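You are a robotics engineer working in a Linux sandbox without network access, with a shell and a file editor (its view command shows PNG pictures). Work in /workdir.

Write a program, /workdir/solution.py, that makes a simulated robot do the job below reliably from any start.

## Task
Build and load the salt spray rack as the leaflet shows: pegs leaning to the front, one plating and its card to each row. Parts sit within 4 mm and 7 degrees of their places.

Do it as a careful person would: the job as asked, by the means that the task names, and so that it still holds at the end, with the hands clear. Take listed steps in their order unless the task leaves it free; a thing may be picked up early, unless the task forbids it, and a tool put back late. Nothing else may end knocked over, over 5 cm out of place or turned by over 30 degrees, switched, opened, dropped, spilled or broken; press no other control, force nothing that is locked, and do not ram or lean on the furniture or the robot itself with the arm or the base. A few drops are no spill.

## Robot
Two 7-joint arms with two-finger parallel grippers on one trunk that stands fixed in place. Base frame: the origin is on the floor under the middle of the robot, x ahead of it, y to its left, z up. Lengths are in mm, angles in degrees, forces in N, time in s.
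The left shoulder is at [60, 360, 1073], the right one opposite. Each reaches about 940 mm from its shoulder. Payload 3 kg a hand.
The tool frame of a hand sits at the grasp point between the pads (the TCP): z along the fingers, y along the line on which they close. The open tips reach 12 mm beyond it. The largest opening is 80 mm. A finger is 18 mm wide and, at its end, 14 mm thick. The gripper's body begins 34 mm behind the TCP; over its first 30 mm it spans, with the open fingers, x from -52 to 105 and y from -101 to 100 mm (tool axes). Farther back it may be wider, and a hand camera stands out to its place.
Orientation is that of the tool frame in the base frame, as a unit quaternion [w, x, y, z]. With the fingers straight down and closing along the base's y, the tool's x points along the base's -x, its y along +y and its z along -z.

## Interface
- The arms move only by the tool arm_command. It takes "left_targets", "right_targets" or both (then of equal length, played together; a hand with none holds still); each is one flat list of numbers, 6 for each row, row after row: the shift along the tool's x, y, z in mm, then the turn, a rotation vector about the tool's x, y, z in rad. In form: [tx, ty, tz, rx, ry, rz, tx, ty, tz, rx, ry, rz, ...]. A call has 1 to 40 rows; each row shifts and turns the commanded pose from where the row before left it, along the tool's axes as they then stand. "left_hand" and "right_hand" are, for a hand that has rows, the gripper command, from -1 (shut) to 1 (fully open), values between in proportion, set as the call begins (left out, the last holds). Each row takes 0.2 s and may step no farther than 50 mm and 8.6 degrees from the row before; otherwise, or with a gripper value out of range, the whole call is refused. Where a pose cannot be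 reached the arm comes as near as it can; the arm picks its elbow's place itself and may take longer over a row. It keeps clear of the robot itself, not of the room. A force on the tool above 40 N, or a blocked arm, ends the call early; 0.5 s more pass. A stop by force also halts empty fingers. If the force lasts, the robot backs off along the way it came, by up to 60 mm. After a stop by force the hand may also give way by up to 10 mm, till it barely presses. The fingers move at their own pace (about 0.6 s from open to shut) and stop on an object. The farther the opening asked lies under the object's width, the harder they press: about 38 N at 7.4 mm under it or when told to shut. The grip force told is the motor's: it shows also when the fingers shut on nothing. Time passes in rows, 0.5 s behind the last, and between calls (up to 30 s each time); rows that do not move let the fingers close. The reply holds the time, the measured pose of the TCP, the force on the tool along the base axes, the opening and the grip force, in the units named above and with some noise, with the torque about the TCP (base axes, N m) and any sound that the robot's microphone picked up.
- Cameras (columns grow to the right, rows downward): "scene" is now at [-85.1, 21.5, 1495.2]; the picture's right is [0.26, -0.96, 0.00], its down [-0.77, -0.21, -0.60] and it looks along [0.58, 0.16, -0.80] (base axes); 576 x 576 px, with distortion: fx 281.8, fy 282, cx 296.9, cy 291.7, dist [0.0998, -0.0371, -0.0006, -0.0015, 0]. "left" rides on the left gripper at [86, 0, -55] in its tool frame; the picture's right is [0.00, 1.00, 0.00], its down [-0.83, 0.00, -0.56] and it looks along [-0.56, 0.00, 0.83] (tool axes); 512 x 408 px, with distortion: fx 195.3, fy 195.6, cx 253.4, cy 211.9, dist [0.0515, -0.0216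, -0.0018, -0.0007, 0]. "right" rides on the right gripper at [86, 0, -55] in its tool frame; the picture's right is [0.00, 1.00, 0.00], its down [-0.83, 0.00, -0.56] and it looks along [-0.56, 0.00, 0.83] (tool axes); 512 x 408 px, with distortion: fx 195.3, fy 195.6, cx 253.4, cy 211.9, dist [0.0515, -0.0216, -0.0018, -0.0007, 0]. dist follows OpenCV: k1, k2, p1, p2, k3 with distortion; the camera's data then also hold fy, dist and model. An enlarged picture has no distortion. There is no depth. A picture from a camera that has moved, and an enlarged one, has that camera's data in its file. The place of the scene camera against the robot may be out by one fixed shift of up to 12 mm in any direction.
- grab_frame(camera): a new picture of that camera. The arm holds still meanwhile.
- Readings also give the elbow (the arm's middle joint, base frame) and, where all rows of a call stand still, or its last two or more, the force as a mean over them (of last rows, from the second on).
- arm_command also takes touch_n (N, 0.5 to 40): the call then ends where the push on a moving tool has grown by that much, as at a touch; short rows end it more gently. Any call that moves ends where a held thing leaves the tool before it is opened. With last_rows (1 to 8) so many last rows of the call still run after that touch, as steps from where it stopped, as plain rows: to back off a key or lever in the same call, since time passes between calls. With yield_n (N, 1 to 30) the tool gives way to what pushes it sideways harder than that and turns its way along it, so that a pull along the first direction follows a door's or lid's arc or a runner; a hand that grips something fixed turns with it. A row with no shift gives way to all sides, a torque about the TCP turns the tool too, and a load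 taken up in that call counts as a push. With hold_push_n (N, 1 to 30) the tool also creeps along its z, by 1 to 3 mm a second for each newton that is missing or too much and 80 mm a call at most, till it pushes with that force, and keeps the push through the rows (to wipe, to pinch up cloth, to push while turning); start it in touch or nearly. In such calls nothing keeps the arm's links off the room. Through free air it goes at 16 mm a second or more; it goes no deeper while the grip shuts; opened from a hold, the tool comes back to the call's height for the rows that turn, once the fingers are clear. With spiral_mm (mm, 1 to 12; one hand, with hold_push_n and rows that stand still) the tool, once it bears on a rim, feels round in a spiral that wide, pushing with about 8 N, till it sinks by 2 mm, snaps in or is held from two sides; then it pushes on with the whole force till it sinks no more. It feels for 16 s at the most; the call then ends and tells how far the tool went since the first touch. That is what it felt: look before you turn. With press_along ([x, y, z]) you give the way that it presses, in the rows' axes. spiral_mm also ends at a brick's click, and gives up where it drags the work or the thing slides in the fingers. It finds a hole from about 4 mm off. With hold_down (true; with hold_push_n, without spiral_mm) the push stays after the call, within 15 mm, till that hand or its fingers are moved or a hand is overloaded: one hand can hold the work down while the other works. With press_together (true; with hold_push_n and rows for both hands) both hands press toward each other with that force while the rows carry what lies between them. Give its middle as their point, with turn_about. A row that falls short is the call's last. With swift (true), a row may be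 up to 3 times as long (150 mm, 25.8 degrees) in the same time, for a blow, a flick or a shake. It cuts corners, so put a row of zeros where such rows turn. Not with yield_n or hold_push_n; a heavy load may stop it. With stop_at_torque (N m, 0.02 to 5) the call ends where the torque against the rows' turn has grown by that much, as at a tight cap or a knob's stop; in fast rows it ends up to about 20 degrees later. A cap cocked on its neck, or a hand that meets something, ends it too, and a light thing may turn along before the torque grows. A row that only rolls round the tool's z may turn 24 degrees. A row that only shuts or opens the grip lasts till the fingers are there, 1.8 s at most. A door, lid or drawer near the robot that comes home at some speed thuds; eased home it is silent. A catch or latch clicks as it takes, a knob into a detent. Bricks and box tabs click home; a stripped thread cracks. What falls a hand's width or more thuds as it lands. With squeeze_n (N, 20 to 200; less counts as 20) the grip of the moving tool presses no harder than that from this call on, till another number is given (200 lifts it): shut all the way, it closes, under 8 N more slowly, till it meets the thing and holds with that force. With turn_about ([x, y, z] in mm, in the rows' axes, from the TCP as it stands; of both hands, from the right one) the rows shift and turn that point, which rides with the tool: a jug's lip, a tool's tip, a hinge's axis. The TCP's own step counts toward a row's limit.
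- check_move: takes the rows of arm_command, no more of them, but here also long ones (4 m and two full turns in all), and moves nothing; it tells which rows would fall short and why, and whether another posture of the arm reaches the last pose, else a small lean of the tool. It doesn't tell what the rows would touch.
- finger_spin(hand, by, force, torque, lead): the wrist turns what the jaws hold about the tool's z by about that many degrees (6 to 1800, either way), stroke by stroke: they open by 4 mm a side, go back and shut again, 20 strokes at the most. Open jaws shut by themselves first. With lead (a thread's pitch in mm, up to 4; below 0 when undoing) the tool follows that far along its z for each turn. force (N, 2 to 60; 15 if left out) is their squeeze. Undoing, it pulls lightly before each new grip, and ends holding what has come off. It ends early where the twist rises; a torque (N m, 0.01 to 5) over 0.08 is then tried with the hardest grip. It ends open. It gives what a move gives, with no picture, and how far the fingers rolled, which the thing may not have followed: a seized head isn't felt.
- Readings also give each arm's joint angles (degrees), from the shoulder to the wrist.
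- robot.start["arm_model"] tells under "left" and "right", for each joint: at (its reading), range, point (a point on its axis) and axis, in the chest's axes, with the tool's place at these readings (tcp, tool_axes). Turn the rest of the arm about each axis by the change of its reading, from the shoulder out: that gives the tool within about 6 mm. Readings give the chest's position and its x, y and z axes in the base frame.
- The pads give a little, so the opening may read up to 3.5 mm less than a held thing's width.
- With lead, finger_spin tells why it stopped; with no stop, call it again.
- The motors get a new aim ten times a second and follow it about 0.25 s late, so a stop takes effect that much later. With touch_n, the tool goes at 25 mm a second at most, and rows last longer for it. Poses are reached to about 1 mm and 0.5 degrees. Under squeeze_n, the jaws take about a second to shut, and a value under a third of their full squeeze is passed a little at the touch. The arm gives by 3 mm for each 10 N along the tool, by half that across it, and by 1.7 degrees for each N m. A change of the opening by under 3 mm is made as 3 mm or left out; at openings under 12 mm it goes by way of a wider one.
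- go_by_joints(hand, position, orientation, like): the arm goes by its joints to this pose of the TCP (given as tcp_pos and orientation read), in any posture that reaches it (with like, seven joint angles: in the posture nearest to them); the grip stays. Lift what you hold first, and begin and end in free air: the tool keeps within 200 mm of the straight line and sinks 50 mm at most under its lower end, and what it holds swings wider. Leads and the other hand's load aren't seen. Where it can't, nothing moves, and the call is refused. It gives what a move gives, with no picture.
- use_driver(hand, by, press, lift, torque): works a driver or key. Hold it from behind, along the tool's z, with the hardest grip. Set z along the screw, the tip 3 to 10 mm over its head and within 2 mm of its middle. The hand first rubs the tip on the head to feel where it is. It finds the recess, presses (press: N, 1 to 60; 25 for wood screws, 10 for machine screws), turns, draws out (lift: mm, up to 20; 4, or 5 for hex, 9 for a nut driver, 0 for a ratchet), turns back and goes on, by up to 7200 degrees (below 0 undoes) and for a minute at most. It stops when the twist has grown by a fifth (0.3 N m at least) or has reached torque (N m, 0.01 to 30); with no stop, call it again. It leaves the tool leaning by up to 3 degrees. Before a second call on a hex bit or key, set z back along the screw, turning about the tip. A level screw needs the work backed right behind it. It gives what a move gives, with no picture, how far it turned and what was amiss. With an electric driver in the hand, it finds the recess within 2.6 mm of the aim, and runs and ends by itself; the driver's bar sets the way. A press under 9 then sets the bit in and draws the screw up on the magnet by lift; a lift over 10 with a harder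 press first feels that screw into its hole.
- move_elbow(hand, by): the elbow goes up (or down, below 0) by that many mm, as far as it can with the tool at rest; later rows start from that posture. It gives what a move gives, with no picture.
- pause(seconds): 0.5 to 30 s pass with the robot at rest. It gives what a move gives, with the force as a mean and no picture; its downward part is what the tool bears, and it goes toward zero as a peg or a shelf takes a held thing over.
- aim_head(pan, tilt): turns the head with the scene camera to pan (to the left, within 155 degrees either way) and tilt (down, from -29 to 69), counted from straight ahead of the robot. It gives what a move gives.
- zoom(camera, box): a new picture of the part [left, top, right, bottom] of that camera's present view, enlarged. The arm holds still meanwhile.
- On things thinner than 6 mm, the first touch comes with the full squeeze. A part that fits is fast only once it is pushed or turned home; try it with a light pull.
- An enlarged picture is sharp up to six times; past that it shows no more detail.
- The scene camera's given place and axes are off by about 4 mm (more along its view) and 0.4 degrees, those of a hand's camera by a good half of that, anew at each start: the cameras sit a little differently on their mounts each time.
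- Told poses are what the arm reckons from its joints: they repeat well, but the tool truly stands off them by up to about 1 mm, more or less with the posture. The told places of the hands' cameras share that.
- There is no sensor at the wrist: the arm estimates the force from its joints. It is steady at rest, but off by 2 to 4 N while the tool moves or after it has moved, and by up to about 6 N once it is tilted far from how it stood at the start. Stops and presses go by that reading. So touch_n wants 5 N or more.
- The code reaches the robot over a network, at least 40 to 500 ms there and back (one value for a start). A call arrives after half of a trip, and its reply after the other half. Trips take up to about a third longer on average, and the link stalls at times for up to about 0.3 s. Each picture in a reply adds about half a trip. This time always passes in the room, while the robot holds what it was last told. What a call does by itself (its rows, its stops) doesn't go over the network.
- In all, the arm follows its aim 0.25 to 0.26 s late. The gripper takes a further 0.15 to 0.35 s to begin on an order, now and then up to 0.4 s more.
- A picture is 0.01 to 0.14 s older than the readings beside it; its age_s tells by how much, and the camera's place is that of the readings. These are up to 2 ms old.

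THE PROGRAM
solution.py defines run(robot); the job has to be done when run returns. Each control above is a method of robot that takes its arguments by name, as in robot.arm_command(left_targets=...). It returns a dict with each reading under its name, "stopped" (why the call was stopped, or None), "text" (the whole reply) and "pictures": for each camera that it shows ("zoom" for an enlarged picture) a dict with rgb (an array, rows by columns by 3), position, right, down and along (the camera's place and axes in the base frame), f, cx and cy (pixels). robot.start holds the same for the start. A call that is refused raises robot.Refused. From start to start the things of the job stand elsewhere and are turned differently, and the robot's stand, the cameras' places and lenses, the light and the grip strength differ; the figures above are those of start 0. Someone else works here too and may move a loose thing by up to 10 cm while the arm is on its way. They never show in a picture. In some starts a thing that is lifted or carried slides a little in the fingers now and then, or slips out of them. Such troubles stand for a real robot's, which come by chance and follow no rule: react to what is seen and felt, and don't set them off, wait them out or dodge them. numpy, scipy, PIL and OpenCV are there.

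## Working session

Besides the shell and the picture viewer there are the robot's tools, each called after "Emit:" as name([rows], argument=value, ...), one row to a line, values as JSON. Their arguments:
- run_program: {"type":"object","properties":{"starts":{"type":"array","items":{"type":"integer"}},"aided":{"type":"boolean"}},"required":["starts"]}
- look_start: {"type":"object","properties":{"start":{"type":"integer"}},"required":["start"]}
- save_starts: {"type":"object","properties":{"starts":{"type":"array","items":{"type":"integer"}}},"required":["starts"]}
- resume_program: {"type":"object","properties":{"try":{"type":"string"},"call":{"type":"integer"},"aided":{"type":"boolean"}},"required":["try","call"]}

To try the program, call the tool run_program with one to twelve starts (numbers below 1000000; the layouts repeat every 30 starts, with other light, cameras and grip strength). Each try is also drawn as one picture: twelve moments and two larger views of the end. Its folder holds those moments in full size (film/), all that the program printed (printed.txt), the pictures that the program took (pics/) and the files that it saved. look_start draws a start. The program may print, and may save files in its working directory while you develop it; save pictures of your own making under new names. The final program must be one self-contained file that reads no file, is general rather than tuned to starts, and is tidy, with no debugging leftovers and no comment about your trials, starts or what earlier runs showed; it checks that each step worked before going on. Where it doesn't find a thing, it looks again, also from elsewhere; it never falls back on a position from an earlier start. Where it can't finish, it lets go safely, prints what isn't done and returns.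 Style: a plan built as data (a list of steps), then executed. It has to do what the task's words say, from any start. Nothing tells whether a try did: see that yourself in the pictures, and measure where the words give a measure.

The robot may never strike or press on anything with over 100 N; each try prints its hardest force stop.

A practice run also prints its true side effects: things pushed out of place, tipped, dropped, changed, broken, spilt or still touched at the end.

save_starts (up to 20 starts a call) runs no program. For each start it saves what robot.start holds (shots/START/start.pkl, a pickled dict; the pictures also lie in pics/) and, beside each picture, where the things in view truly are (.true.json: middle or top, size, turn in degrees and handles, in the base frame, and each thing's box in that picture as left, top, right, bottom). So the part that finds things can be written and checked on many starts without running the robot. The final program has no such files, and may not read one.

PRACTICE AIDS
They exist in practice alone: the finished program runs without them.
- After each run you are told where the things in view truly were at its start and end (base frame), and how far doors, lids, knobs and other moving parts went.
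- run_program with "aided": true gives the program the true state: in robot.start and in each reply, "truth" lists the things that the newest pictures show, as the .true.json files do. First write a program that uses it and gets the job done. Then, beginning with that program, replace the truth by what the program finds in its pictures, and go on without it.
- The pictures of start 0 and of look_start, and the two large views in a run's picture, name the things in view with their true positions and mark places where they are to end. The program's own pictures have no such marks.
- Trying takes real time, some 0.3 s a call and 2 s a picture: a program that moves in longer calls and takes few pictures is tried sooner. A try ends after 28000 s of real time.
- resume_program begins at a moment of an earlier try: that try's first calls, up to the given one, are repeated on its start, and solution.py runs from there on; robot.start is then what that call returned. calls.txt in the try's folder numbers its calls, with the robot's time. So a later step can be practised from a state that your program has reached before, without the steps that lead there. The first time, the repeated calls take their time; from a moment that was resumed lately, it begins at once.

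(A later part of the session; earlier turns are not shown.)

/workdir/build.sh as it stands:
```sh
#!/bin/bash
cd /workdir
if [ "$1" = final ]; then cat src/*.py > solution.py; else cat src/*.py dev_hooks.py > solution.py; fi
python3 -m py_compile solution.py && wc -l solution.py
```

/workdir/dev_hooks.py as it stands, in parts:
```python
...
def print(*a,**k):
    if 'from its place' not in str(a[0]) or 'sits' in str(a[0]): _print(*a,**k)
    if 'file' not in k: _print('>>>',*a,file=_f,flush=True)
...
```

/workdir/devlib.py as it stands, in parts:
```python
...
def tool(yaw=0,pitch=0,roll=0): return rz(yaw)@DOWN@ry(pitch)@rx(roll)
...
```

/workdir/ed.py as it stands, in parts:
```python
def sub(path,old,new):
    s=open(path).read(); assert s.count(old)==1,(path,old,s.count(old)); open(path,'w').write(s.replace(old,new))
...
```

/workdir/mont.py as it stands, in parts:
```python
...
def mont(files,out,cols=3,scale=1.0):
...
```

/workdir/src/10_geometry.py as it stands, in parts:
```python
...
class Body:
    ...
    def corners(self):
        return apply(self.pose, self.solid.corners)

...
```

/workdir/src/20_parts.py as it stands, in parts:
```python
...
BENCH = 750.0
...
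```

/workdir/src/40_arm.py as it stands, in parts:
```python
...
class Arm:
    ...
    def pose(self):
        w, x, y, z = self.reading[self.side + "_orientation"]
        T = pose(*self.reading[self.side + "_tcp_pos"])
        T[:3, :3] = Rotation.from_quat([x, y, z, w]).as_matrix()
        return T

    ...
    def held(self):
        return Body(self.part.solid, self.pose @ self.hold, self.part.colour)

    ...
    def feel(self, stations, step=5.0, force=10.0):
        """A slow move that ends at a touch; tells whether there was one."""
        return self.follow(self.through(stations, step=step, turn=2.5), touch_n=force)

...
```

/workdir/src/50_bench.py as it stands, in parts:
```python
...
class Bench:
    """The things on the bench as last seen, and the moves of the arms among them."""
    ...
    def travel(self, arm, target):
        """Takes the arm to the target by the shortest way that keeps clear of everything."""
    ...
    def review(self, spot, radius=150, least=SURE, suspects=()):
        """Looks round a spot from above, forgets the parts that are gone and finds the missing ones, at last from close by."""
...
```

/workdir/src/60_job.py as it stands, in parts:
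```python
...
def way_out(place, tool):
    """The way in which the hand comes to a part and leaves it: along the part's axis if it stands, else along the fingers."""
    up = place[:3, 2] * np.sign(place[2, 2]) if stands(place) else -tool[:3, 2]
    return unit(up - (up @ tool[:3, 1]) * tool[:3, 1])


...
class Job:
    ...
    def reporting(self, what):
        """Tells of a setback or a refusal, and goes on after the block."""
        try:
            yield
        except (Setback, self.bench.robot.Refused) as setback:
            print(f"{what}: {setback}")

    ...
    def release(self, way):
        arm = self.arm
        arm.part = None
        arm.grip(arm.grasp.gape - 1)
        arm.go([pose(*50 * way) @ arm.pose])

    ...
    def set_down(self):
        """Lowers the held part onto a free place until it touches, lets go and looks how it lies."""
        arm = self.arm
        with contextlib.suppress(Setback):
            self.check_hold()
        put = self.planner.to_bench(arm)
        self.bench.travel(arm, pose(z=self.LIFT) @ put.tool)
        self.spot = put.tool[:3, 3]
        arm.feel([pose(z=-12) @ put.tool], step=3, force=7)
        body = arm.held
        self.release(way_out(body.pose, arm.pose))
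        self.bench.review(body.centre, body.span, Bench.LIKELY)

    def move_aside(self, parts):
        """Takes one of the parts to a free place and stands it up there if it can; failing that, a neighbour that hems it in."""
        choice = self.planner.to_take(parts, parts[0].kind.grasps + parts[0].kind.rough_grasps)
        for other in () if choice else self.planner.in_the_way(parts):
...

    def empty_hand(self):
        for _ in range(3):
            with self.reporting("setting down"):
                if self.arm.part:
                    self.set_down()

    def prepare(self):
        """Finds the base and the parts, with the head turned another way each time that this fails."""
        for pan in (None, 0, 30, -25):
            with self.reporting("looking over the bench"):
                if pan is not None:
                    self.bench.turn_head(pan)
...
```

```bash
cd /workdir && cp -r src src_v7 && cat ed.py && python3 - <<'E'
exec(open('ed.py').read())
sub(J,'''        self.bench.travel(arm, pose(z=self.LIFT) @ put.tool)
        self.spot = put.tool[:3, 3]
        arm.feel([pose(z=-12) @ put.tool], step=3, force=7)
        body = arm.held
        self.release(way_out(body.pose, arm.pose))
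        self.bench.review(body.centre, body.span, Bench.LIKELY)
''','''        self.bench.travel(arm, pose(z=self.LIFT) @ put.tool)
        self.spot = put.tool[:3, 3]
        arm.feel([pose(z=-12) @ put.tool], step=3, force=7)
        self.leave()

    def leave(self):
        body = self.arm.held
        self.release(way_out(body.pose, self.arm.pose))
        self.bench.review(body.centre, body.span, Bench.LIKELY)
''')
sub(J,'''    def empty_hand(self):
        for _ in range(3):
            with self.reporting("setting down"):
                if self.arm.part:
                    self.set_down()
''','''    def empty_hand(self):
        """Sets down what the hand still holds: on a free place, or else on whatever lies right under it."""
        arm = self.arm
        for _ in range(3):
            with self.reporting("setting down"):
                if arm.part:
                    self.set_down()
        with self.reporting("letting go"):
            if arm.part and arm.feel([pose(z=BENCH - 12 - arm.held.corners[:, 2].min()) @ arm.pose], force=7):
                self.leave()
''')
E
./build.sh
```

```text
def sub(path,old,new):
    s=open(path).read(); assert s.count(old)==1,(path,old,s.count(old)); open(path,'w').write(s.replace(old,new))
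def cut(path,a,b,new):
    s=open(path).read(); i=s.index(a); j=s.index(b,i); open(path,'w').write(s[:i]+new+s[j:])
G,P,PL,V,A,B,J=('src/'+n for n in ('10_geometry.py','20_parts.py','25_plan.py','30_vision.py','40_arm.py','50_bench.py','60_job.py'))
1921 solution.py
```

Emit:
run_program(starts=[116,117,118,119,120,121,122,123,124,125,126,127])

```text
start 116: the program ran to its end; ended at 879 s after 572 calls; force stops 0; side effects: none; picture: runs/037_start116/film.png
truly, at the start (base frame, mm): grey rack base middle [556.0, 158.0, 761.0], turned -92.0 degrees; stepped rack end middle [412.0, 236.0, 790.0], turned -12.0 degrees; stepped rack end middle [396.0, 28.0, 790.0], turned -2.0 degrees; peg bar middle [506.0, 351.0, 768.0], turned 1.0 degrees; silver test nut middle [468.0, -128.0, 768.0], turned -89.0 degrees; silver test nut middle [418.0, -129.0, 768.0], turned -89.0 degrees; silver test nut middle [420.0, -225.0, 768.0], turned -89.0 degrees; silver test nut middle [518.0, -127.0, 768.0], turned -89.0 degrees; blue lot card middle [746.0, -224.0, 775.0], turned -88.0 degrees; peg bar middle [573.0, 425.0, 768.0], turned 177.0 degrees; gold test nut middle [520.0, -223.0, 768.0], turned -89.0 degrees; gold test nut middle [470.0, -224.0, 768.0], turned -89.0 degrees; gold test nut middle [569.0, -174.0, 768.0], turned -89.0 degrees; gold test nut middle [519.0, -175.0, 768.0], turned -89.0 degrees; red lot card middle [742.0, -124.0, 775.0], turned -88.0 degrees; peg bar middle [559.0, 480.0, 768.0], turned 2.0 degrees
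truly, at the end (base frame, mm): grey rack base middle [556.0, 158.0, 761.0], turned -92.0 degrees; stepped rack end middle [559.0, 263.0, 800.0], turned -92.0 degrees; stepped rack end middle [552.0, 53.0, 800.0], turned -92.0 degrees; peg bar middle [506.0, 160.0, 806.0], turned -92.0 degrees; silver test nut middle [503.0, 199.0, 818.0], turned -92.0 degrees; silver test nut middle [500.0, 122.0, 819.0], turned -92.0 degrees; silver test nut middle [501.0, 160.0, 818.0], turned -92.0 degrees; silver test nut middle [504.0, 237.0, 818.0], turned -92.0 degrees; blue lot card middle [503.0, 83.0, 829.0], turned -92.0 degrees; peg bar middle [606.0, 158.0, 846.0], turned -92.0 degrees; gold test nut middle [551.0, 122.0, 839.0], turned -92.0 degrees; gold test nut middle [553.0, 198.0, 839.0], turned -92.0 degrees; gold test nut middle [552.0, 160.0, 839.0], turned -92.0 degrees; gold test nut middle [554.0, 236.0, 838.0], turned -92.0 degrees; red lot card middle [553.0, 82.0, 849.0], turned -92.0 degrees; peg bar middle [556.0, 159.0, 826.0], turned -92.0 degrees
front bar: the part is not where it was seen
silver nut 3: the part slipped out of the fingers
red card: the part is not where it was seen
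The rack is built and loaded.
real 992 s

start 117: the program ran to its end; ended at 730 s after 501 calls; force stops 0; side effects: none; picture: runs/037_start117/film.png
truly, at the start (base frame, mm): grey rack base middle [594.0, 248.0, 761.0], turned -82.0 degrees; stepped rack end middle [439.0, 328.0, 790.0], turned 4.0 degrees; stepped rack end middle [434.0, 154.0, 790.0], turned 4.0 degrees; peg bar middle [567.0, 455.0, 768.0], turned 3.0 degrees; silver test nut middle [541.0, -11.0, 768.0], turned -89.0 degrees; silver test nut middle [491.0, -12.0, 768.0], turned -89.0 degrees; silver test nut middle [492.0, -108.0, 768.0], turned -89.0 degrees; silver test nut middle [590.0, -11.0, 768.0], turned -89.0 degrees; blue lot card middle [766.0, -148.0, 775.0], turned -91.0 degrees; peg bar middle [575.0, 518.0, 768.0], turned 0.0 degrees; gold test nut middle [592.0, -107.0, 768.0], turned -89.0 degrees; gold test nut middle [542.0, -107.0, 768.0], turned -89.0 degrees; gold test nut middle [641.0, -58.0, 768.0], turned -89.0 degrees; gold test nut middle [591.0, -59.0, 768.0], turned -89.0 degrees; red lot card middle [768.0, -48.0, 775.0], turned -91.0 degrees; peg bar middle [632.0, 594.0, 768.0], turned -13.0 degrees
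truly, at the end (base frame, mm): grey rack base middle [594.0, 248.0, 761.0], turned -82.0 degrees; stepped rack end middle [609.0, 144.0, 800.0], turned -82.0 degrees; stepped rack end middle [579.0, 352.0, 800.0], turned -82.0 degrees; peg bar middle [643.0, 256.0, 846.0], turned -82.0 degrees; silver test nut middle [529.0, 316.0, 818.0], turned -83.0 degrees; silver test nut middle [534.0, 278.0, 818.0], turned -82.0 degrees; silver test nut middle [545.0, 204.0, 819.0], turned -82.0 degrees; silver test nut middle [539.0, 241.0, 818.0], turned -82.0 degrees; blue lot card middle [554.0, 165.0, 829.0], turned -82.0 degrees; peg bar middle [544.0, 242.0, 806.0], turned -82.0 degrees; gold test nut middle [594.0, 211.0, 839.0], turned -83.0 degrees; gold test nut middle [589.0, 249.0, 838.0], turned -82.0 degrees; gold test nut middle [584.0, 286.0, 839.0], turned -82.0 degrees; gold test nut middle [578.0, 324.0, 838.0], turned -82.0 degrees; red lot card middle [604.0, 172.0, 849.0], turned -82.0 degrees; peg bar middle [593.0, 249.0, 826.0], turned -82.0 degrees
green card: the part slipped out of the fingers
The rack is built and loaded.
real 843 s

start 118: the program ran to its end; ended at 698 s after 536 calls; force stops 0; side effects: none; picture: runs/037_start118/film.png
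truly, at the start (base frame, mm): grey rack base middle [437.0, 145.0, 761.0], turned -93.0 degrees; stepped rack end middle [283.0, 252.0, 790.0], turned -1.0 degrees; stepped rack end middle [289.0, 65.0, 790.0], turned 6.0 degrees; peg bar middle [429.0, 335.0, 768.0], turned -11.0 degrees; silver test nut middle [362.0, -117.0, 768.0], turned -88.0 degrees; silver test nut middle [312.0, -119.0, 768.0], turned -88.0 degrees; silver test nut middle [316.0, -215.0, 768.0], turned -88.0 degrees; silver test nut middle [412.0, -114.0, 768.0], turned -88.0 degrees; blue lot card middle [652.0, -238.0, 775.0], turned -81.0 degrees; peg bar middle [488.0, 427.0, 768.0], turned -3.0 degrees; gold test nut middle [416.0, -210.0, 768.0], turned -88.0 degrees; gold test nut middle [366.0, -213.0, 768.0], turned -88.0 degrees; gold test nut middle [464.0, -160.0, 768.0], turned -88.0 degrees; gold test nut middle [414.0, -162.0, 768.0], turned -88.0 degrees; red lot card middle [636.0, -140.0, 775.0], turned -81.0 degrees; peg bar middle [447.0, 493.0, 768.0], turned -3.0 degrees
truly, at the end (base frame, mm): grey rack base middle [437.0, 145.0, 761.0], turned -93.0 degrees; stepped rack end middle [443.0, 250.0, 800.0], turned -93.0 degrees; stepped rack end middle [432.0, 40.0, 800.0], turned -93.0 degrees; peg bar middle [488.0, 143.0, 846.0], turned -93.0 degrees; silver test nut middle [383.0, 147.0, 818.0], turned -93.0 degrees; silver test nut middle [386.0, 184.0, 819.0], turned -93.0 degrees; silver test nut middle [382.0, 109.0, 819.0], turned -34.0 degrees; silver test nut middle [387.0, 223.0, 818.0], turned -93.0 degrees; blue lot card middle [384.0, 69.0, 829.0], turned -93.0 degrees; peg bar middle [388.0, 147.0, 806.0], turned -93.0 degrees; gold test nut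 middle [433.0, 147.0, 839.0], turned -93.0 degrees; gold test nut middle [431.0, 108.0, 838.0], turned -93.0 degrees; gold test nut middle [435.0, 185.0, 839.0], turned -93.0 degrees; gold test nut middle [437.0, 222.0, 839.0], turned -93.0 degrees; red lot card middle [433.0, 69.0, 849.0], turned -92.0 degrees; peg bar middle [438.0, 146.0, 826.0], turned -93.0 degrees
silver nut 1: the part slipped out of the fingers
silver nut 1: the part is not where it was seen
red card: the part does not go home
The rack is built and loaded.
real 868 s

start 119: the program ran to its end; ended at 783 s after 605 calls; force stops 0; side effects: none; picture: runs/037_start119/film.png
truly, at the start (base frame, mm): grey rack base middle [533.0, 202.0, 761.0], turned -88.0 degrees; stepped rack end middle [393.0, 288.0, 790.0], turned 7.0 degrees; stepped rack end middle [402.0, 103.0, 790.0], turned -7.0 degrees; peg bar middle [511.0, 409.0, 768.0], turned -7.0 degrees; silver test nut middle [472.0, -34.0, 768.0], turned -92.0 degrees; silver test nut middle [422.0, -32.0, 768.0], turned -92.0 degrees; silver test nut middle [418.0, -128.0, 768.0], turned -92.0 degrees; silver test nut middle [522.0, -36.0, 768.0], turned -92.0 degrees; blue lot card middle [682.0, -195.0, 775.0], turned -81.0 degrees; peg bar middle [578.0, 486.0, 768.0], turned -3.0 degrees; gold test nut middle [518.0, -132.0, 768.0], turned -92.0 degrees; gold test nut middle [468.0, -130.0, 768.0], turned -92.0 degrees; gold test nut middle [570.0, -86.0, 768.0], turned -92.0 degrees; gold test nut middle [520.0, -84.0, 768.0], turned -92.0 degrees; red lot card middle [667.0, -96.0, 775.0], turned -81.0 degrees; peg bar middle [528.0, 558.0, 768.0], turned 175.0 degrees
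truly, at the end (base frame, mm): grey rack base middle [533.0, 202.0, 761.0], turned -88.0 degrees; stepped rack end middle [530.0, 307.0, 800.0], turned -88.0 degrees; stepped rack end middle [537.0, 97.0, 800.0], turned -88.0 degrees; peg bar middle [534.0, 203.0, 826.0], turned -88.0 degrees; silver test nut middle [476.0, 276.0, 818.0], turned -88.0 degrees; silver test nut middle [477.0, 238.0, 818.0], turned -88.0 degrees; silver test nut middle [480.0, 162.0, 818.0], turned -88.0 degrees; silver test nut middle [479.0, 199.0, 819.0], turned -88.0 degrees; blue lot card middle [485.0, 122.0, 829.0], turned -88.0 degrees; peg bar middle [483.0, 200.0, 806.0], turned -88.0 degrees; gold test nut middle [529.0, 202.0, 838.0], turned -88.0 degrees; gold test nut middle [528.0, 240.0, 839.0], turned -88.0 degrees; gold test nut middle [530.0, 164.0, 838.0], turned -148.0 degrees; gold test nut middle [526.0, 278.0, 838.0], turned -88.0 degrees; red lot card middle [536.0, 125.0, 849.0], turned -88.0 degrees; peg bar middle [583.0, 205.0, 846.0], turned -88.0 degrees
middle bar: the part is not where it was seen
back bar: the part slipped out of the fingers
gold nut 2: the part slipped out of the fingers
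silver nut 4: the part is not where it was seen
The rack is built and loaded.
real 940 s

start 120: the program ran to its end; ended at 670 s after 479 calls; force stops 0; side effects: none; picture: runs/037_start120/film.png
truly, at the start (base frame, mm): grey rack base middle [446.0, 163.0, 761.0], turned -86.0 degrees; stepped rack end middle [306.0, 242.0, 790.0], turned 5.0 degrees; stepped rack end middle [316.0, 68.0, 790.0], turned 6.0 degrees; peg bar middle [406.0, 355.0, 768.0], turned 1.0 degrees; silver test nut middle [382.0, -81.0, 768.0], turned -95.0 degrees; silver test nut middle [332.0, -77.0, 768.0], turned -95.0 degrees; silver test nut middle [324.0, -172.0, 768.0], turned -95.0 degrees; silver test nut middle [431.0, -85.0, 768.0], turned -95.0 degrees; blue lot card middle [599.0, -219.0, 775.0], turned -72.0 degrees; peg bar middle [471.0, 436.0, 768.0], turned 8.0 degrees; gold test nut middle [423.0, -181.0, 768.0], turned -95.0 degrees; gold test nut middle [374.0, -177.0, 768.0], turned -95.0 degrees; gold test nut middle [477.0, -137.0, 768.0], turned -95.0 degrees; gold test nut middle [427.0, -133.0, 768.0], turned -95.0 degrees; red lot card middle [568.0, -124.0, 775.0], turned -72.0 degrees; peg bar middle [372.0, 521.0, 768.0], turned 0.0 degrees
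truly, at the end (base frame, mm): grey rack base middle [446.0, 163.0, 761.0], turned -86.0 degrees; stepped rack end middle [439.0, 268.0, 800.0], turned -86.0 degrees; stepped rack end middle [454.0, 58.0, 800.0], turned -86.0 degrees; peg bar middle [496.0, 167.0, 846.0], turned -86.0 degrees; silver test nut middle [387.0, 234.0, 819.0], turned -86.0 degrees; silver test nut middle [390.0, 196.0, 818.0], turned -86.0 degrees; silver test nut middle [396.0, 121.0, 819.0], turned -86.0 degrees; silver test nut middle [392.0, 158.0, 819.0], turned -87.0 degrees; blue lot card middle [402.0, 81.0, 829.0], turned -86.0 degrees; peg bar middle [397.0, 159.0, 806.0], turned -86.0 degrees; gold test nut middle [442.0, 161.0, 838.0], turned -86.0 degrees; gold test nut middle [444.0, 123.0, 838.0], turned -86.0 degrees; gold test nut middle [437.0, 238.0, 839.0], turned -86.0 degrees; gold test nut middle [439.0, 200.0, 838.0], turned -86.0 degrees; red lot card middle [451.0, 85.0, 849.0], turned -86.0 degrees; peg bar middle [446.0, 162.0, 826.0], turned -86.0 degrees
gold nut 2: the part is not where it was seen
The rack is built and loaded.
real 825 s

start 121: the program ran to its end; ended at 643 s after 491 calls; force stops 0; side effects: none; picture: runs/037_start121/film.png
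truly, at the start (base frame, mm): grey rack base middle [599.0, 284.0, 761.0], turned -85.0 degrees; stepped rack end middle [465.0, 341.0, 790.0], turned 5.0 degrees; stepped rack end middle [463.0, 166.0, 790.0], turned -4.0 degrees; peg bar middle [559.0, 471.0, 768.0], turned -1.0 degrees; silver test nut middle [536.0, -17.0, 768.0], turned -93.0 degrees; silver test nut middle [486.0, -15.0, 768.0], turned -93.0 degrees; silver test nut middle [481.0, -111.0, 768.0], turned -93.0 degrees; silver test nut middle [586.0, -20.0, 768.0], turned -93.0 degrees; blue lot card middle [759.0, -116.0, 775.0], turned -106.0 degrees; peg bar middle [612.0, 521.0, 768.0], turned 4.0 degrees; gold test nut middle [581.0, -116.0, 768.0], turned -93.0 degrees; gold test nut middle [531.0, -113.0, 768.0], turned -93.0 degrees; gold test nut middle [633.0, -70.0, 768.0], turned -93.0 degrees; gold test nut middle [583.0, -68.0, 768.0], turned -93.0 degrees; red lot card middle [786.0, -20.0, 775.0], turned -106.0 degrees; peg bar middle [553.0, 613.0, 768.0], turned -4.0 degrees
truly, at the end (base frame, mm): grey rack base middle [599.0, 284.0, 761.0], turned -85.0 degrees; stepped rack end middle [607.0, 180.0, 800.0], turned -85.0 degrees; stepped rack end middle [590.0, 389.0, 800.0], turned -85.0 degrees; peg bar middle [648.0, 289.0, 846.0], turned -85.0 degrees; silver test nut middle [544.0, 282.0, 819.0], turned -86.0 degrees; silver test nut middle [538.0, 357.0, 818.0], turned -86.0 degrees; silver test nut middle [548.0, 244.0, 819.0], turned -85.0 degrees; silver test nut middle [541.0, 319.0, 818.0], turned -86.0 degrees; blue lot card middle [555.0, 204.0, 829.0], turned -85.0 degrees; peg bar middle [599.0, 285.0, 826.0], turned -85.0 degrees; gold test nut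 middle [595.0, 286.0, 839.0], turned -85.0 degrees; gold test nut middle [598.0, 248.0, 839.0], turned -86.0 degrees; gold test nut middle [591.0, 323.0, 839.0], turned -85.0 degrees; gold test nut middle [588.0, 361.0, 838.0], turned -85.0 degrees; red lot card middle [605.0, 208.0, 849.0], turned -87.0 degrees; peg bar middle [549.0, 281.0, 806.0], turned -85.0 degrees
black nut 1: the part is not where it was seen
The rack is built and loaded.
real 784 s

start 122: the program ran to its end; ended at 670 s after 537 calls; force stops 0; side effects: none; picture: runs/037_start122/film.png
truly, at the start (base frame, mm): grey rack base middle [500.0, 180.0, 761.0], turned -89.0 degrees; stepped rack end middle [359.0, 280.0, 790.0], turned -7.0 degrees; stepped rack end middle [360.0, 98.0, 790.0], turned 8.0 degrees; peg bar middle [434.0, 422.0, 768.0], turned -1.0 degrees; silver test nut middle [436.0, -49.0, 768.0], turned -91.0 degrees; silver test nut middle [386.0, -49.0, 768.0], turned -91.0 degrees; silver test nut middle [385.0, -145.0, 768.0], turned -91.0 degrees; silver test nut middle [486.0, -50.0, 768.0], turned -91.0 degrees; blue lot card middle [685.0, -165.0, 775.0], turned -71.0 degrees; peg bar middle [577.0, 473.0, 768.0], turned -2.0 degrees; gold test nut middle [485.0, -146.0, 768.0], turned -91.0 degrees; gold test nut middle [435.0, -145.0, 768.0], turned -91.0 degrees; gold test nut middle [535.0, -99.0, 768.0], turned -91.0 degrees; gold test nut middle [485.0, -98.0, 768.0], turned -91.0 degrees; red lot card middle [652.0, -71.0, 775.0], turned -71.0 degrees; peg bar middle [576.0, 557.0, 768.0], turned -171.0 degrees
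truly, at the end (base frame, mm): grey rack base middle [500.0, 180.0, 761.0], turned -89.0 degrees; stepped rack end middle [498.0, 285.0, 800.0], turned -89.0 degrees; stepped rack end middle [503.0, 75.0, 800.0], turned -89.0 degrees; peg bar middle [451.0, 179.0, 806.0], turned -89.0 degrees; silver test nut middle [446.0, 217.0, 819.0], turned -89.0 degrees; silver test nut middle [447.0, 179.0, 819.0], turned -89.0 degrees; silver test nut middle [448.0, 141.0, 819.0], turned -89.0 degrees; silver test nut middle [445.0, 255.0, 818.0], turned -89.0 degrees; blue lot card middle [452.0, 102.0, 829.0], turned -89.0 degrees; peg bar middle [500.0, 181.0, 826.0], turned -89.0 degrees; gold test nut middle [497.0, 144.0, 839.0], turned -89.0 degrees; gold test nut middle [496.0, 182.0, 839.0], turned -89.0 degrees; gold test nut middle [495.0, 220.0, 839.0], turned -88.0 degrees; gold test nut middle [494.0, 257.0, 838.0], turned -89.0 degrees; red lot card middle [501.0, 104.0, 849.0], turned -89.0 degrees; peg bar middle [551.0, 182.0, 846.0], turned -89.0 degrees
silver nut 3: the part is not where it was seen
blue card: the part is not where it was seen
The rack is built and loaded.
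real 880 s

start 123: the program ran to its end; ended at 615 s after 484 calls; force stops 0; side effects: none; picture: runs/037_start123/film.png
truly, at the start (base frame, mm): grey rack base middle [548.0, 104.0, 761.0], turned -92.0 degrees; stepped rack end middle [396.0, 181.0, 790.0], turned -14.0 degrees; stepped rack end middle [407.0, 1.0, 790.0], turned 4.0 degrees; peg bar middle [504.0, 299.0, 768.0], turned -3.0 degrees; silver test nut middle [460.0, -156.0, 768.0], turned -89.0 degrees; silver test nut middle [410.0, -157.0, 768.0], turned -89.0 degrees; silver test nut middle [412.0, -253.0, 768.0], turned -89.0 degrees; silver test nut middle [510.0, -155.0, 768.0], turned -89.0 degrees; blue lot card middle [744.0, -289.0, 775.0], turned -94.0 degrees; peg bar middle [532.0, 372.0, 768.0], turned -3.0 degrees; gold test nut middle [512.0, -251.0, 768.0], turned -89.0 degrees; gold test nut middle [462.0, -252.0, 768.0], turned -89.0 degrees; gold test nut middle [561.0, -202.0, 768.0], turned -89.0 degrees; gold test nut middle [511.0, -203.0, 768.0], turned -89.0 degrees; red lot card middle [751.0, -189.0, 775.0], turned -94.0 degrees; peg bar middle [513.0, 448.0, 768.0], turned -6.0 degrees
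truly, at the end (base frame, mm): grey rack base middle [548.0, 104.0, 761.0], turned -92.0 degrees; stepped rack end middle [552.0, 209.0, 800.0], turned -92.0 degrees; stepped rack end middle [543.0, 0.0, 800.0], turned -92.0 degrees; peg bar middle [598.0, 103.0, 846.0], turned -92.0 degrees; silver test nut middle [497.0, 182.0, 818.0], turned -93.0 degrees; silver test nut middle [495.0, 144.0, 818.0], turned -92.0 degrees; silver test nut middle [492.0, 68.0, 819.0], turned -92.0 degrees; silver test nut middle [494.0, 106.0, 818.0], turned -92.0 degrees; blue lot card middle [495.0, 28.0, 829.0], turned -92.0 degrees; peg bar middle [498.0, 106.0, 806.0], turned -92.0 degrees; gold test nut middle [542.0, 68.0, 839.0], turned -93.0 degrees; gold test nut middle [544.0, 106.0, 838.0], turned -93.0 degrees; gold test nut middle [545.0, 143.0, 838.0], turned -93.0 degrees; gold test nut middle [547.0, 181.0, 838.0], turned -93.0 degrees; red lot card middle [545.0, 27.0, 849.0], turned -93.0 degrees; peg bar middle [548.0, 105.0, 826.0], turned -92.0 degrees
silver nut 3: the part is not where it was seen
The rack is built and loaded.
real 765 s

start 124: the program ran to its end; ended at 609 s after 494 calls; force stops 0; side effects: none; picture: runs/037_start124/film.png
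truly, at the start (base frame, mm): grey rack base middle [539.0, 204.0, 761.0], turned -85.0 degrees; stepped rack end middle [400.0, 289.0, 790.0], turned 6.0 degrees; stepped rack end middle [409.0, 109.0, 790.0], turned -3.0 degrees; peg bar middle [508.0, 412.0, 768.0], turned 4.0 degrees; silver test nut middle [472.0, -60.0, 768.0], turned -82.0 degrees; silver test nut middle [422.0, -66.0, 768.0], turned -82.0 degrees; silver test nut middle [435.0, -162.0, 768.0], turned -82.0 degrees; silver test nut middle [521.0, -53.0, 768.0], turned -82.0 degrees; blue lot card middle [706.0, -154.0, 775.0], turned -112.0 degrees; peg bar middle [513.0, 468.0, 768.0], turned -2.0 degrees; gold test nut middle [534.0, -148.0, 768.0], turned -82.0 degrees; gold test nut middle [485.0, -155.0, 768.0], turned -82.0 degrees; gold test nut middle [577.0, -94.0, 768.0], turned -82.0 degrees; gold test nut middle [528.0, -101.0, 768.0], turned -82.0 degrees; red lot card middle [743.0, -61.0, 775.0], turned -112.0 degrees; peg bar middle [580.0, 544.0, 768.0], turned 170.0 degrees
truly, at the end (base frame, mm): grey rack base middle [539.0, 204.0, 761.0], turned -85.0 degrees; stepped rack end middle [531.0, 309.0, 800.0], turned -85.0 degrees; stepped rack end middle [548.0, 99.0, 800.0], turned -85.0 degrees; peg bar middle [539.0, 205.0, 826.0], turned -86.0 degrees; silver test nut middle [482.0, 239.0, 819.0], turned -86.0 degrees; silver test nut middle [485.0, 201.0, 819.0], turned -85.0 degrees; silver test nut middle [488.0, 163.0, 819.0], turned -85.0 degrees; silver test nut middle [479.0, 277.0, 819.0], turned -86.0 degrees; blue lot card middle [495.0, 124.0, 829.0], turned -85.0 degrees; peg bar middle [489.0, 201.0, 806.0], turned -85.0 degrees; gold test nut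 middle [534.0, 205.0, 838.0], turned -86.0 degrees; gold test nut middle [537.0, 167.0, 839.0], turned -85.0 degrees; gold test nut middle [529.0, 280.0, 838.0], turned -86.0 degrees; gold test nut middle [532.0, 243.0, 839.0], turned -85.0 degrees; red lot card middle [545.0, 127.0, 849.0], turned -86.0 degrees; peg bar middle [589.0, 209.0, 846.0], turned -85.0 degrees
front bar: the part is not where it was seen
The rack is built and loaded.
real 820 s

start 125: the program ran to its end; ended at 701 s after 493 calls; force stops 0; side effects: none; picture: runs/037_start125/film.png
truly, at the start (base frame, mm): grey rack base middle [442.0, 209.0, 761.0], turned -86.0 degrees; stepped rack end middle [286.0, 294.0, 790.0], turned 1.0 degrees; stepped rack end middle [308.0, 109.0, 790.0], turned -2.0 degrees; peg bar middle [409.0, 405.0, 768.0], turned -1.0 degrees; silver test nut middle [370.0, -55.0, 768.0], turned -86.0 degrees; silver test nut middle [320.0, -59.0, 768.0], turned -86.0 degrees; silver test nut middle [326.0, -154.0, 768.0], turned -86.0 degrees; silver test nut middle [419.0, -52.0, 768.0], turned -86.0 degrees; blue lot card middle [620.0, -164.0, 775.0], turned -103.0 degrees; peg bar middle [498.0, 462.0, 768.0], turned 1.0 degrees; gold test nut middle [425.0, -148.0, 768.0], turned -86.0 degrees; gold test nut middle [376.0, -151.0, 768.0], turned -86.0 degrees; gold test nut middle [472.0, -97.0, 768.0], turned -86.0 degrees; gold test nut middle [422.0, -100.0, 768.0], turned -86.0 degrees; red lot card middle [642.0, -66.0, 775.0], turned -103.0 degrees; peg bar middle [394.0, 514.0, 768.0], turned 177.0 degrees
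truly, at the end (base frame, mm): grey rack base middle [442.0, 209.0, 761.0], turned -86.0 degrees; stepped rack end middle [435.0, 314.0, 800.0], turned -86.0 degrees; stepped rack end middle [451.0, 104.0, 800.0], turned -86.0 degrees; peg bar middle [443.0, 209.0, 826.0], turned -86.0 degrees; silver test nut middle [386.0, 244.0, 819.0], turned -86.0 degrees; silver test nut middle [389.0, 207.0, 819.0], turned -86.0 degrees; silver test nut middle [391.0, 168.0, 818.0], turned -86.0 degrees; silver test nut middle [383.0, 282.0, 818.0], turned -86.0 degrees; blue lot card middle [399.0, 129.0, 829.0], turned -86.0 degrees; peg bar middle [393.0, 206.0, 806.0], turned -86.0 degrees; gold test nut middle [439.0, 210.0, 839.0], turned -86.0 degrees; gold test nut middle [441.0, 172.0, 839.0], turned -86.0 degrees; gold test nut middle [433.0, 285.0, 838.0], turned -26.0 degrees; gold test nut middle [436.0, 248.0, 839.0], turned -86.0 degrees; red lot card middle [449.0, 132.0, 849.0], turned -86.0 degrees; peg bar middle [493.0, 214.0, 846.0], turned -86.0 degrees
The rack is built and loaded.
real 884 s

start 126: the program ran to its end; ended at 655 s after 540 calls; force stops 0; side effects: none; picture: runs/037_start126/film.png
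truly, at the start (base frame, mm): grey rack base middle [484.0, 117.0, 761.0], turned -93.0 degrees; stepped rack end middle [326.0, 236.0, 790.0], turned 0.0 degrees; stepped rack end middle [347.0, 68.0, 790.0], turned -2.0 degrees; peg bar middle [480.0, 331.0, 768.0], turned -7.0 degrees; silver test nut middle [443.0, -105.0, 768.0], turned -90.0 degrees; silver test nut middle [393.0, -105.0, 768.0], turned -90.0 degrees; silver test nut middle [393.0, -201.0, 768.0], turned -90.0 degrees; silver test nut middle [493.0, -105.0, 768.0], turned -90.0 degrees; blue lot card middle [624.0, -231.0, 775.0], turned -88.0 degrees; peg bar middle [436.0, 407.0, 768.0], turned -9.0 degrees; gold test nut middle [493.0, -201.0, 768.0], turned -90.0 degrees; gold test nut middle [443.0, -201.0, 768.0], turned -90.0 degrees; gold test nut middle [543.0, -153.0, 768.0], turned -90.0 degrees; gold test nut middle [493.0, -153.0, 768.0], turned -90.0 degrees; red lot card middle [621.0, -131.0, 775.0], turned -88.0 degrees; peg bar middle [553.0, 514.0, 768.0], turned 178.0 degrees
truly, at the end (base frame, mm): grey rack base middle [484.0, 117.0, 761.0], turned -93.0 degrees; stepped rack end middle [489.0, 221.0, 800.0], turned -93.0 degrees; stepped rack end middle [480.0, 11.0, 800.0], turned -93.0 degrees; peg bar middle [485.0, 116.0, 826.0], turned -93.0 degrees; silver test nut middle [434.0, 194.0, 818.0], turned -93.0 degrees; silver test nut middle [432.0, 155.0, 819.0], turned -93.0 degrees; silver test nut middle [429.0, 79.0, 819.0], turned -93.0 degrees; silver test nut middle [430.0, 117.0, 819.0], turned -93.0 degrees; blue lot card middle [431.0, 40.0, 829.0], turned -93.0 degrees; peg bar middle [435.0, 118.0, 806.0], turned -93.0 degrees; gold test nut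 middle [480.0, 116.0, 838.0], turned -94.0 degrees; gold test nut middle [478.0, 78.0, 839.0], turned 28.0 degrees; gold test nut middle [482.0, 154.0, 838.0], turned -93.0 degrees; gold test nut middle [484.0, 192.0, 838.0], turned -93.0 degrees; red lot card middle [481.0, 39.0, 849.0], turned -93.0 degrees; peg bar middle [535.0, 115.0, 846.0], turned -93.0 degrees
gold nut 3: the part slipped out of the fingers
gold nut 3: the part is not where it was seen
gold nut 4: the part slipped out of the fingers
The rack is built and loaded.
real 843 s

start 127: the program ran to its end; ended at 637 s after 509 calls; force stops 0; side effects: none; picture: runs/037_start127/film.png
truly, at the start (base frame, mm): grey rack base middle [457.0, 260.0, 761.0], turned -91.0 degrees; stepped rack end middle [317.0, 380.0, 790.0], turned 3.0 degrees; stepped rack end middle [311.0, 186.0, 790.0], turned -13.0 degrees; peg bar middle [397.0, 507.0, 768.0], turned 3.0 degrees; silver test nut middle [381.0, 34.0, 768.0], turned -93.0 degrees; silver test nut middle [331.0, 36.0, 768.0], turned -93.0 degrees; silver test nut middle [327.0, -59.0, 768.0], turned -93.0 degrees; silver test nut middle [431.0, 32.0, 768.0], turned -93.0 degrees; blue lot card middle [614.0, -80.0, 775.0], turned -70.0 degrees; peg bar middle [422.0, 577.0, 768.0], turned -1.0 degrees; gold test nut middle [427.0, -64.0, 768.0], turned -93.0 degrees; gold test nut middle [377.0, -62.0, 768.0], turned -93.0 degrees; gold test nut middle [479.0, -18.0, 768.0], turned -93.0 degrees; gold test nut middle [429.0, -16.0, 768.0], turned -93.0 degrees; red lot card middle [581.0, 14.0, 775.0], turned -70.0 degrees; peg bar middle [522.0, 634.0, 768.0], turned 1.0 degrees
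truly, at the end (base frame, mm): grey rack base middle [457.0, 260.0, 761.0], turned -91.0 degrees; stepped rack end middle [460.0, 366.0, 800.0], turned -92.0 degrees; stepped rack end middle [455.0, 156.0, 800.0], turned -92.0 degrees; peg bar middle [408.0, 262.0, 806.0], turned -92.0 degrees; silver test nut middle [405.0, 299.0, 819.0], turned -92.0 degrees; silver test nut middle [403.0, 262.0, 818.0], turned -91.0 degrees; silver test nut middle [402.0, 224.0, 818.0], turned -92.0 degrees; silver test nut middle [405.0, 338.0, 818.0], turned -91.0 degrees; blue lot card middle [405.0, 184.0, 829.0], turned -92.0 degrees; peg bar middle [458.0, 261.0, 826.0], turned -91.0 degrees; gold test nut middle [453.0, 224.0, 839.0], turned -91.0 degrees; gold test nut middle [454.0, 262.0, 839.0], turned -91.0 degrees; gold test nut middle [456.0, 338.0, 838.0], turned -92.0 degrees; gold test nut middle [455.0, 300.0, 839.0], turned -91.0 degrees; red lot card middle [456.0, 184.0, 849.0], turned -91.0 degrees; peg bar middle [508.0, 260.0, 846.0], turned -91.0 degrees
left end: the part slipped out of the fingers
silver nut 3: the part slipped out of the fingers
The rack is built and loaded.
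real 838 s
```

```bash
cd /workdir && ls runs/037_start116/ | head -20 && ls runs/037_start116/film && cat mont.py && python3 -c "
from PIL import Image
print(Image.open('runs/037_start116/film.png').size)"
```

```text
calls.txt
f001.jpg
f002.jpg
f003.jpg
f004.jpg
f005.jpg
f006.jpg
f007.jpg
f008.jpg
f009.jpg
f010.jpg
f011.jpg
f012.jpg
f013.jpg
f014.jpg
f015.jpg
f016.jpg
f017.jpg
f018.jpg
f019.jpg
00_0s.png
01_34s.png
02_74s.png
03_117s.png
04_152s.png
05_223s.png
06_280s.png
07_390s.png
08_483s.png
09_664s.png
10_777s.png
11_879s.png
import sys,cv2,numpy as np
def mont(files,out,cols=3,scale=1.0):
    ims=[cv2.imread(f) if isinstance(f,str) else f for f in files]
    ims=[cv2.resize(i,None,fx=scale,fy=scale,interpolation=cv2.INTER_AREA if scale<1 else cv2.INTER_CUBIC) for i in ims]
    h=max(i.shape[0] for i in ims); w=max(i.shape[1] for i in ims)
    rows=(len(ims)+cols-1)//cols
    M=np.zeros((rows*h,cols*w,3),np.uint8)
    for k,i in enumerate(ims):
        M[k//cols*h:k//cols*h+i.shape[0],k%cols*w:k%cols*w+i.shape[1]]=i
        if isinstance(files[k],str): cv2.putText(M,files[k].split('/')[-1][:-4],(k%cols*w+3,k//cols*h+14),0,0.45,(0,255,255),1)
    cv2.imwrite(out,M)
if __name__=='__main__':
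    mont(sys.argv[4:],sys.argv[1],int(sys.argv[2]),float(sys.argv[3]))
(1280, 1000)
```

View /workdir/runs/037_start117/film.png

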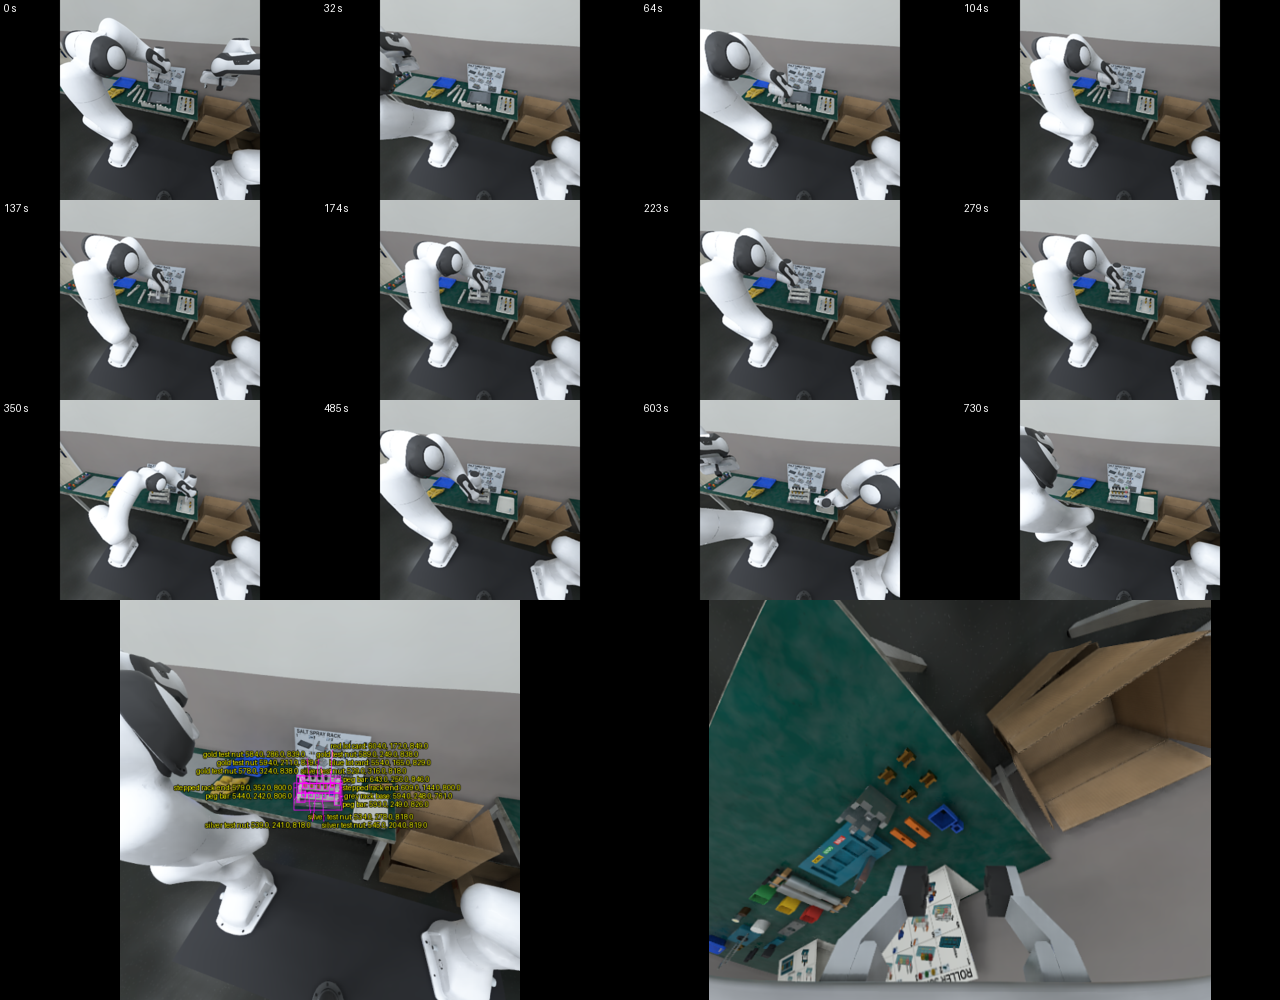

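```bash
cd /workdir && ls runs/037_start117/pics | tail -5; ls runs/037_start117/pics | wc -l; tail -50 runs/037_start117/log.txt | grep '>>>' ; cat > endm.py <<'E'
import sys,glob,cv2,numpy as np
from mont import mont
run=sys.argv[1]; ims=[]
for d in sorted(glob.glob(f'runs/{run}_start*')):
    fs=sorted(glob.glob(d+'/pics/*zoom*.png'))
    row=[cv2.resize(cv2.imread(fs[k]),(256,204),interpolation=cv2.INTER_AREA) for k in (-14,-11)]
    im=np.hstack(row); cv2.putText(im,d.split('start')[1],(3,14),0,0.5,(0,255,255),1); ims.append(im)
mont(ims,'endm.png',3,1.0)
E
python3 endm.py 037
```

```text
544_zoom.png
545_zoom.json
545_zoom.png
546_zoom.json
546_zoom.png
362
>>> black nut 4: 0.8 mm and 0.3 degrees from its place
>>> green card: 0.8 mm and 0.5 degrees from its place
>>> silver nut 1: 0.6 mm and 1.2 degrees from its place
>>> silver nut 2: 0.4 mm and 0.7 degrees from its place
>>> silver nut 3: 0.3 mm and 0.5 degrees from its place
>>> silver nut 4: 0.8 mm and 0.8 degrees from its place
>>> blue card: 0.3 mm and 0.2 degrees from its place
>>> gold nut 1: 0.3 mm and 0.2 degrees from its place
>>> gold nut 2: 0.3 mm and 0.1 degrees from its place
>>> gold nut 3: 0.3 mm and 0.4 degrees from its place
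>>> gold nut 4: 0.8 mm and 0.8 degrees from its place
>>> red card: 0.3 mm and 0.5 degrees from its place
>>> The rack is built and loaded.
```

View /workdir/endm.png

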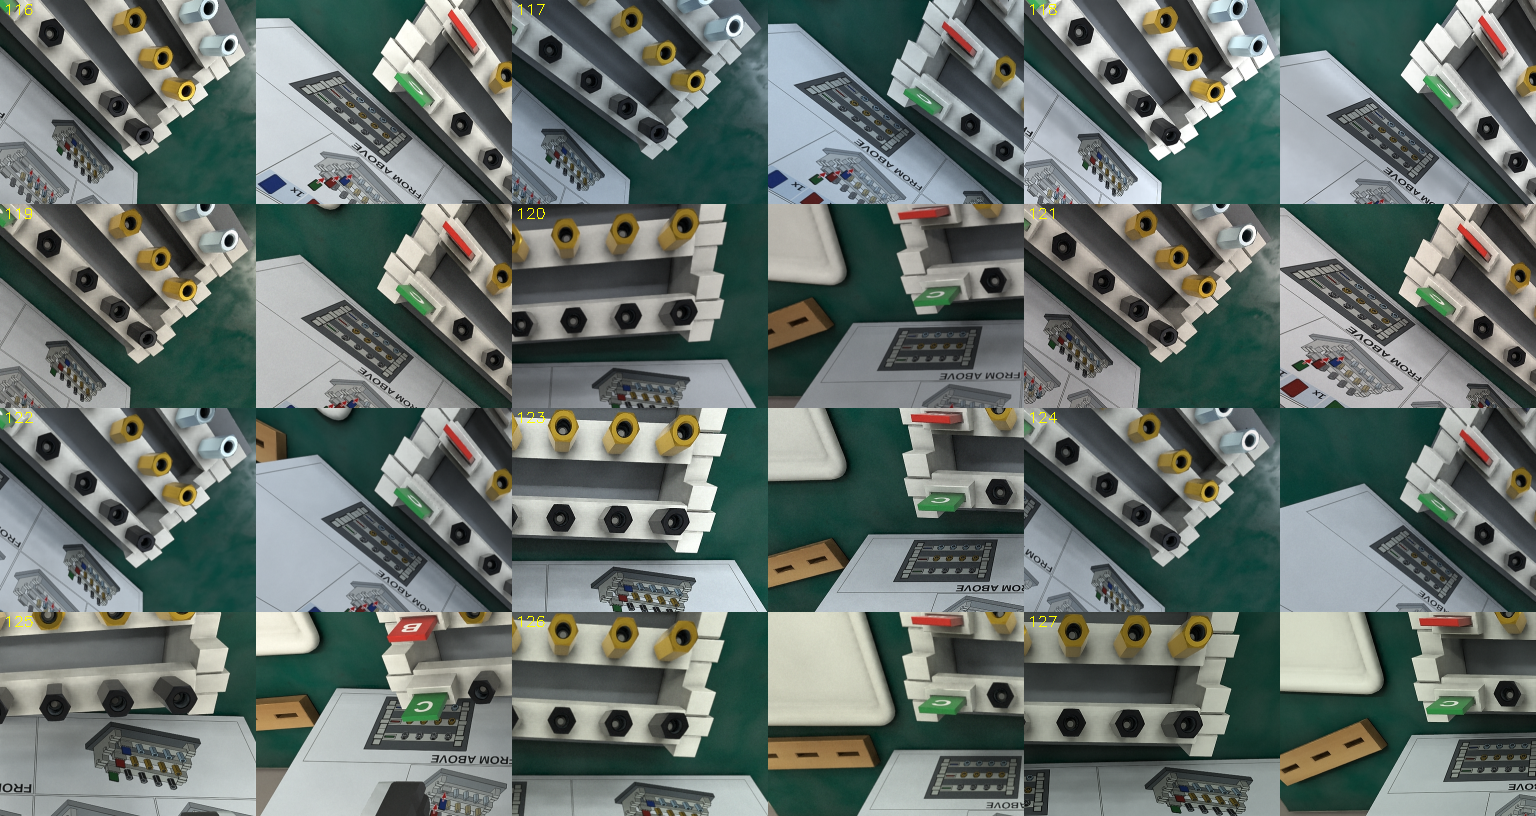

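```bash
cd /workdir && n=$(grep -n 'does not go home' runs/037_start118/log.txt | head -1 | cut -d: -f1); ./lg.sh 037_start118 $((n-32)) $((n+22)) 200; cat lg.sh
```

```text
 fit#308 sight card [-0.9 0.1 -0.4 0. -0. -0.7] sup 0.95 f 980
606s r take/seize/feel 14 [ 592.4 -142. 794.2] w 31.5 0.0 
 fit#309 sight card [ 0.7 0.2 0.4 -0. -0. 0.3] sup 0.97 f 810
609s r take/lift/go 4 [ 564.7 -142.5 829.9] w 23.7 18.2 
610s r raise_elbow [ 564.8 -142.2 829.8] elbow [267.2, -356.3, 1324.8] [260.0, -332.9, 1329.9] 
614s r insert/travel/go 12 [433.8 67.9 919.6] w 23.7 19.3 
 fit#315 aim bar [-0.3 0.9 0.6 0.1 -0.1 0.1] sup 0.84 f 302
616s r see_through/insert/feel 7 [434.3 69. 890.2] w 23.7 18.6 
 fit#321 aim bar [ 0.2 -1. 0.2 0. 0. 0.1] sup 0.95 f 204
619s r see_through/insert/feel 10 [434.7 69. 881.3] w 23.7 19.2 STOP 8 (right hand): the force on the tool changed by as much as was asked
620s r see_through/insert/feel 2 [433.4 67.8 889.4] w 23.7 18.6 
 fit#327 aim bar [-0.1 -0.2 -0.1 0. 0. 0. ] sup 0.92 f 205
623s r see_through/insert/feel 10 [435.3 68.9 881.2] w 23.7 18.9 STOP 9 (right hand): the force on the tool changed by as much as was asked
624s r see_through/insert/feel 2 [434.2 67.5 889.2] w 23.7 18.7 
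>>> red card: the part does not go home
627s r see_through/recover/feel 3 [434.1 67.5 929.7] w 23.7 19.5 
629s r overlook/travel/go 6 [ 421.9 147.6 1091.1] w 23.7 19.2 
 fit#328 find_rack base [-0.1 -1.1 0.6 0. -0.1 0.1] sup 0.77 f 273
632s r insert/travel/go 6 [433.7 68.6 919.4] w 23.7 19.3 
 fit#334 aim bar [ 0.8 1. 0.4 0.1 -0.1 -0.3] sup 0.87 f 292
635s r see_through/insert/feel 10 [436.2 69. 888.4] w 23.7 18.8 
 fit#340 aim bar [ 0.4 -0.9 0.2 0.1 0. -0. ] sup 0.96 f 201
638s r see_through/insert/feel 10 [435.5 68.5 868.7] w 23.7 18.9 
641s r insert/release/go 3 [435.2 68.3 917.9] w 29.5 0.1 
 fit#341 measure bar [-0.7 0.9 0.4 0. -0.2 -0. ] sup 0.87 f 382
 fit#342 measure card [-0.2 -0.8 -0.1 0. -0. 0.5] sup 0.87 f 382
#!/bin/bash
# lg.sh run from to : compact log
sed -n "$2,$3p" runs/$1/log.txt | grep -v -E "check_hold|  colour|/grip " | sed -E 's/ q \[[^]]*\]//; s/ err \[[^]]*\]//; s/ F \[[^]]*\]//; s/  +/ /g; s/stopped in row/STOP/; s/; the command.*//' | cut -c1-${4:-170}
```

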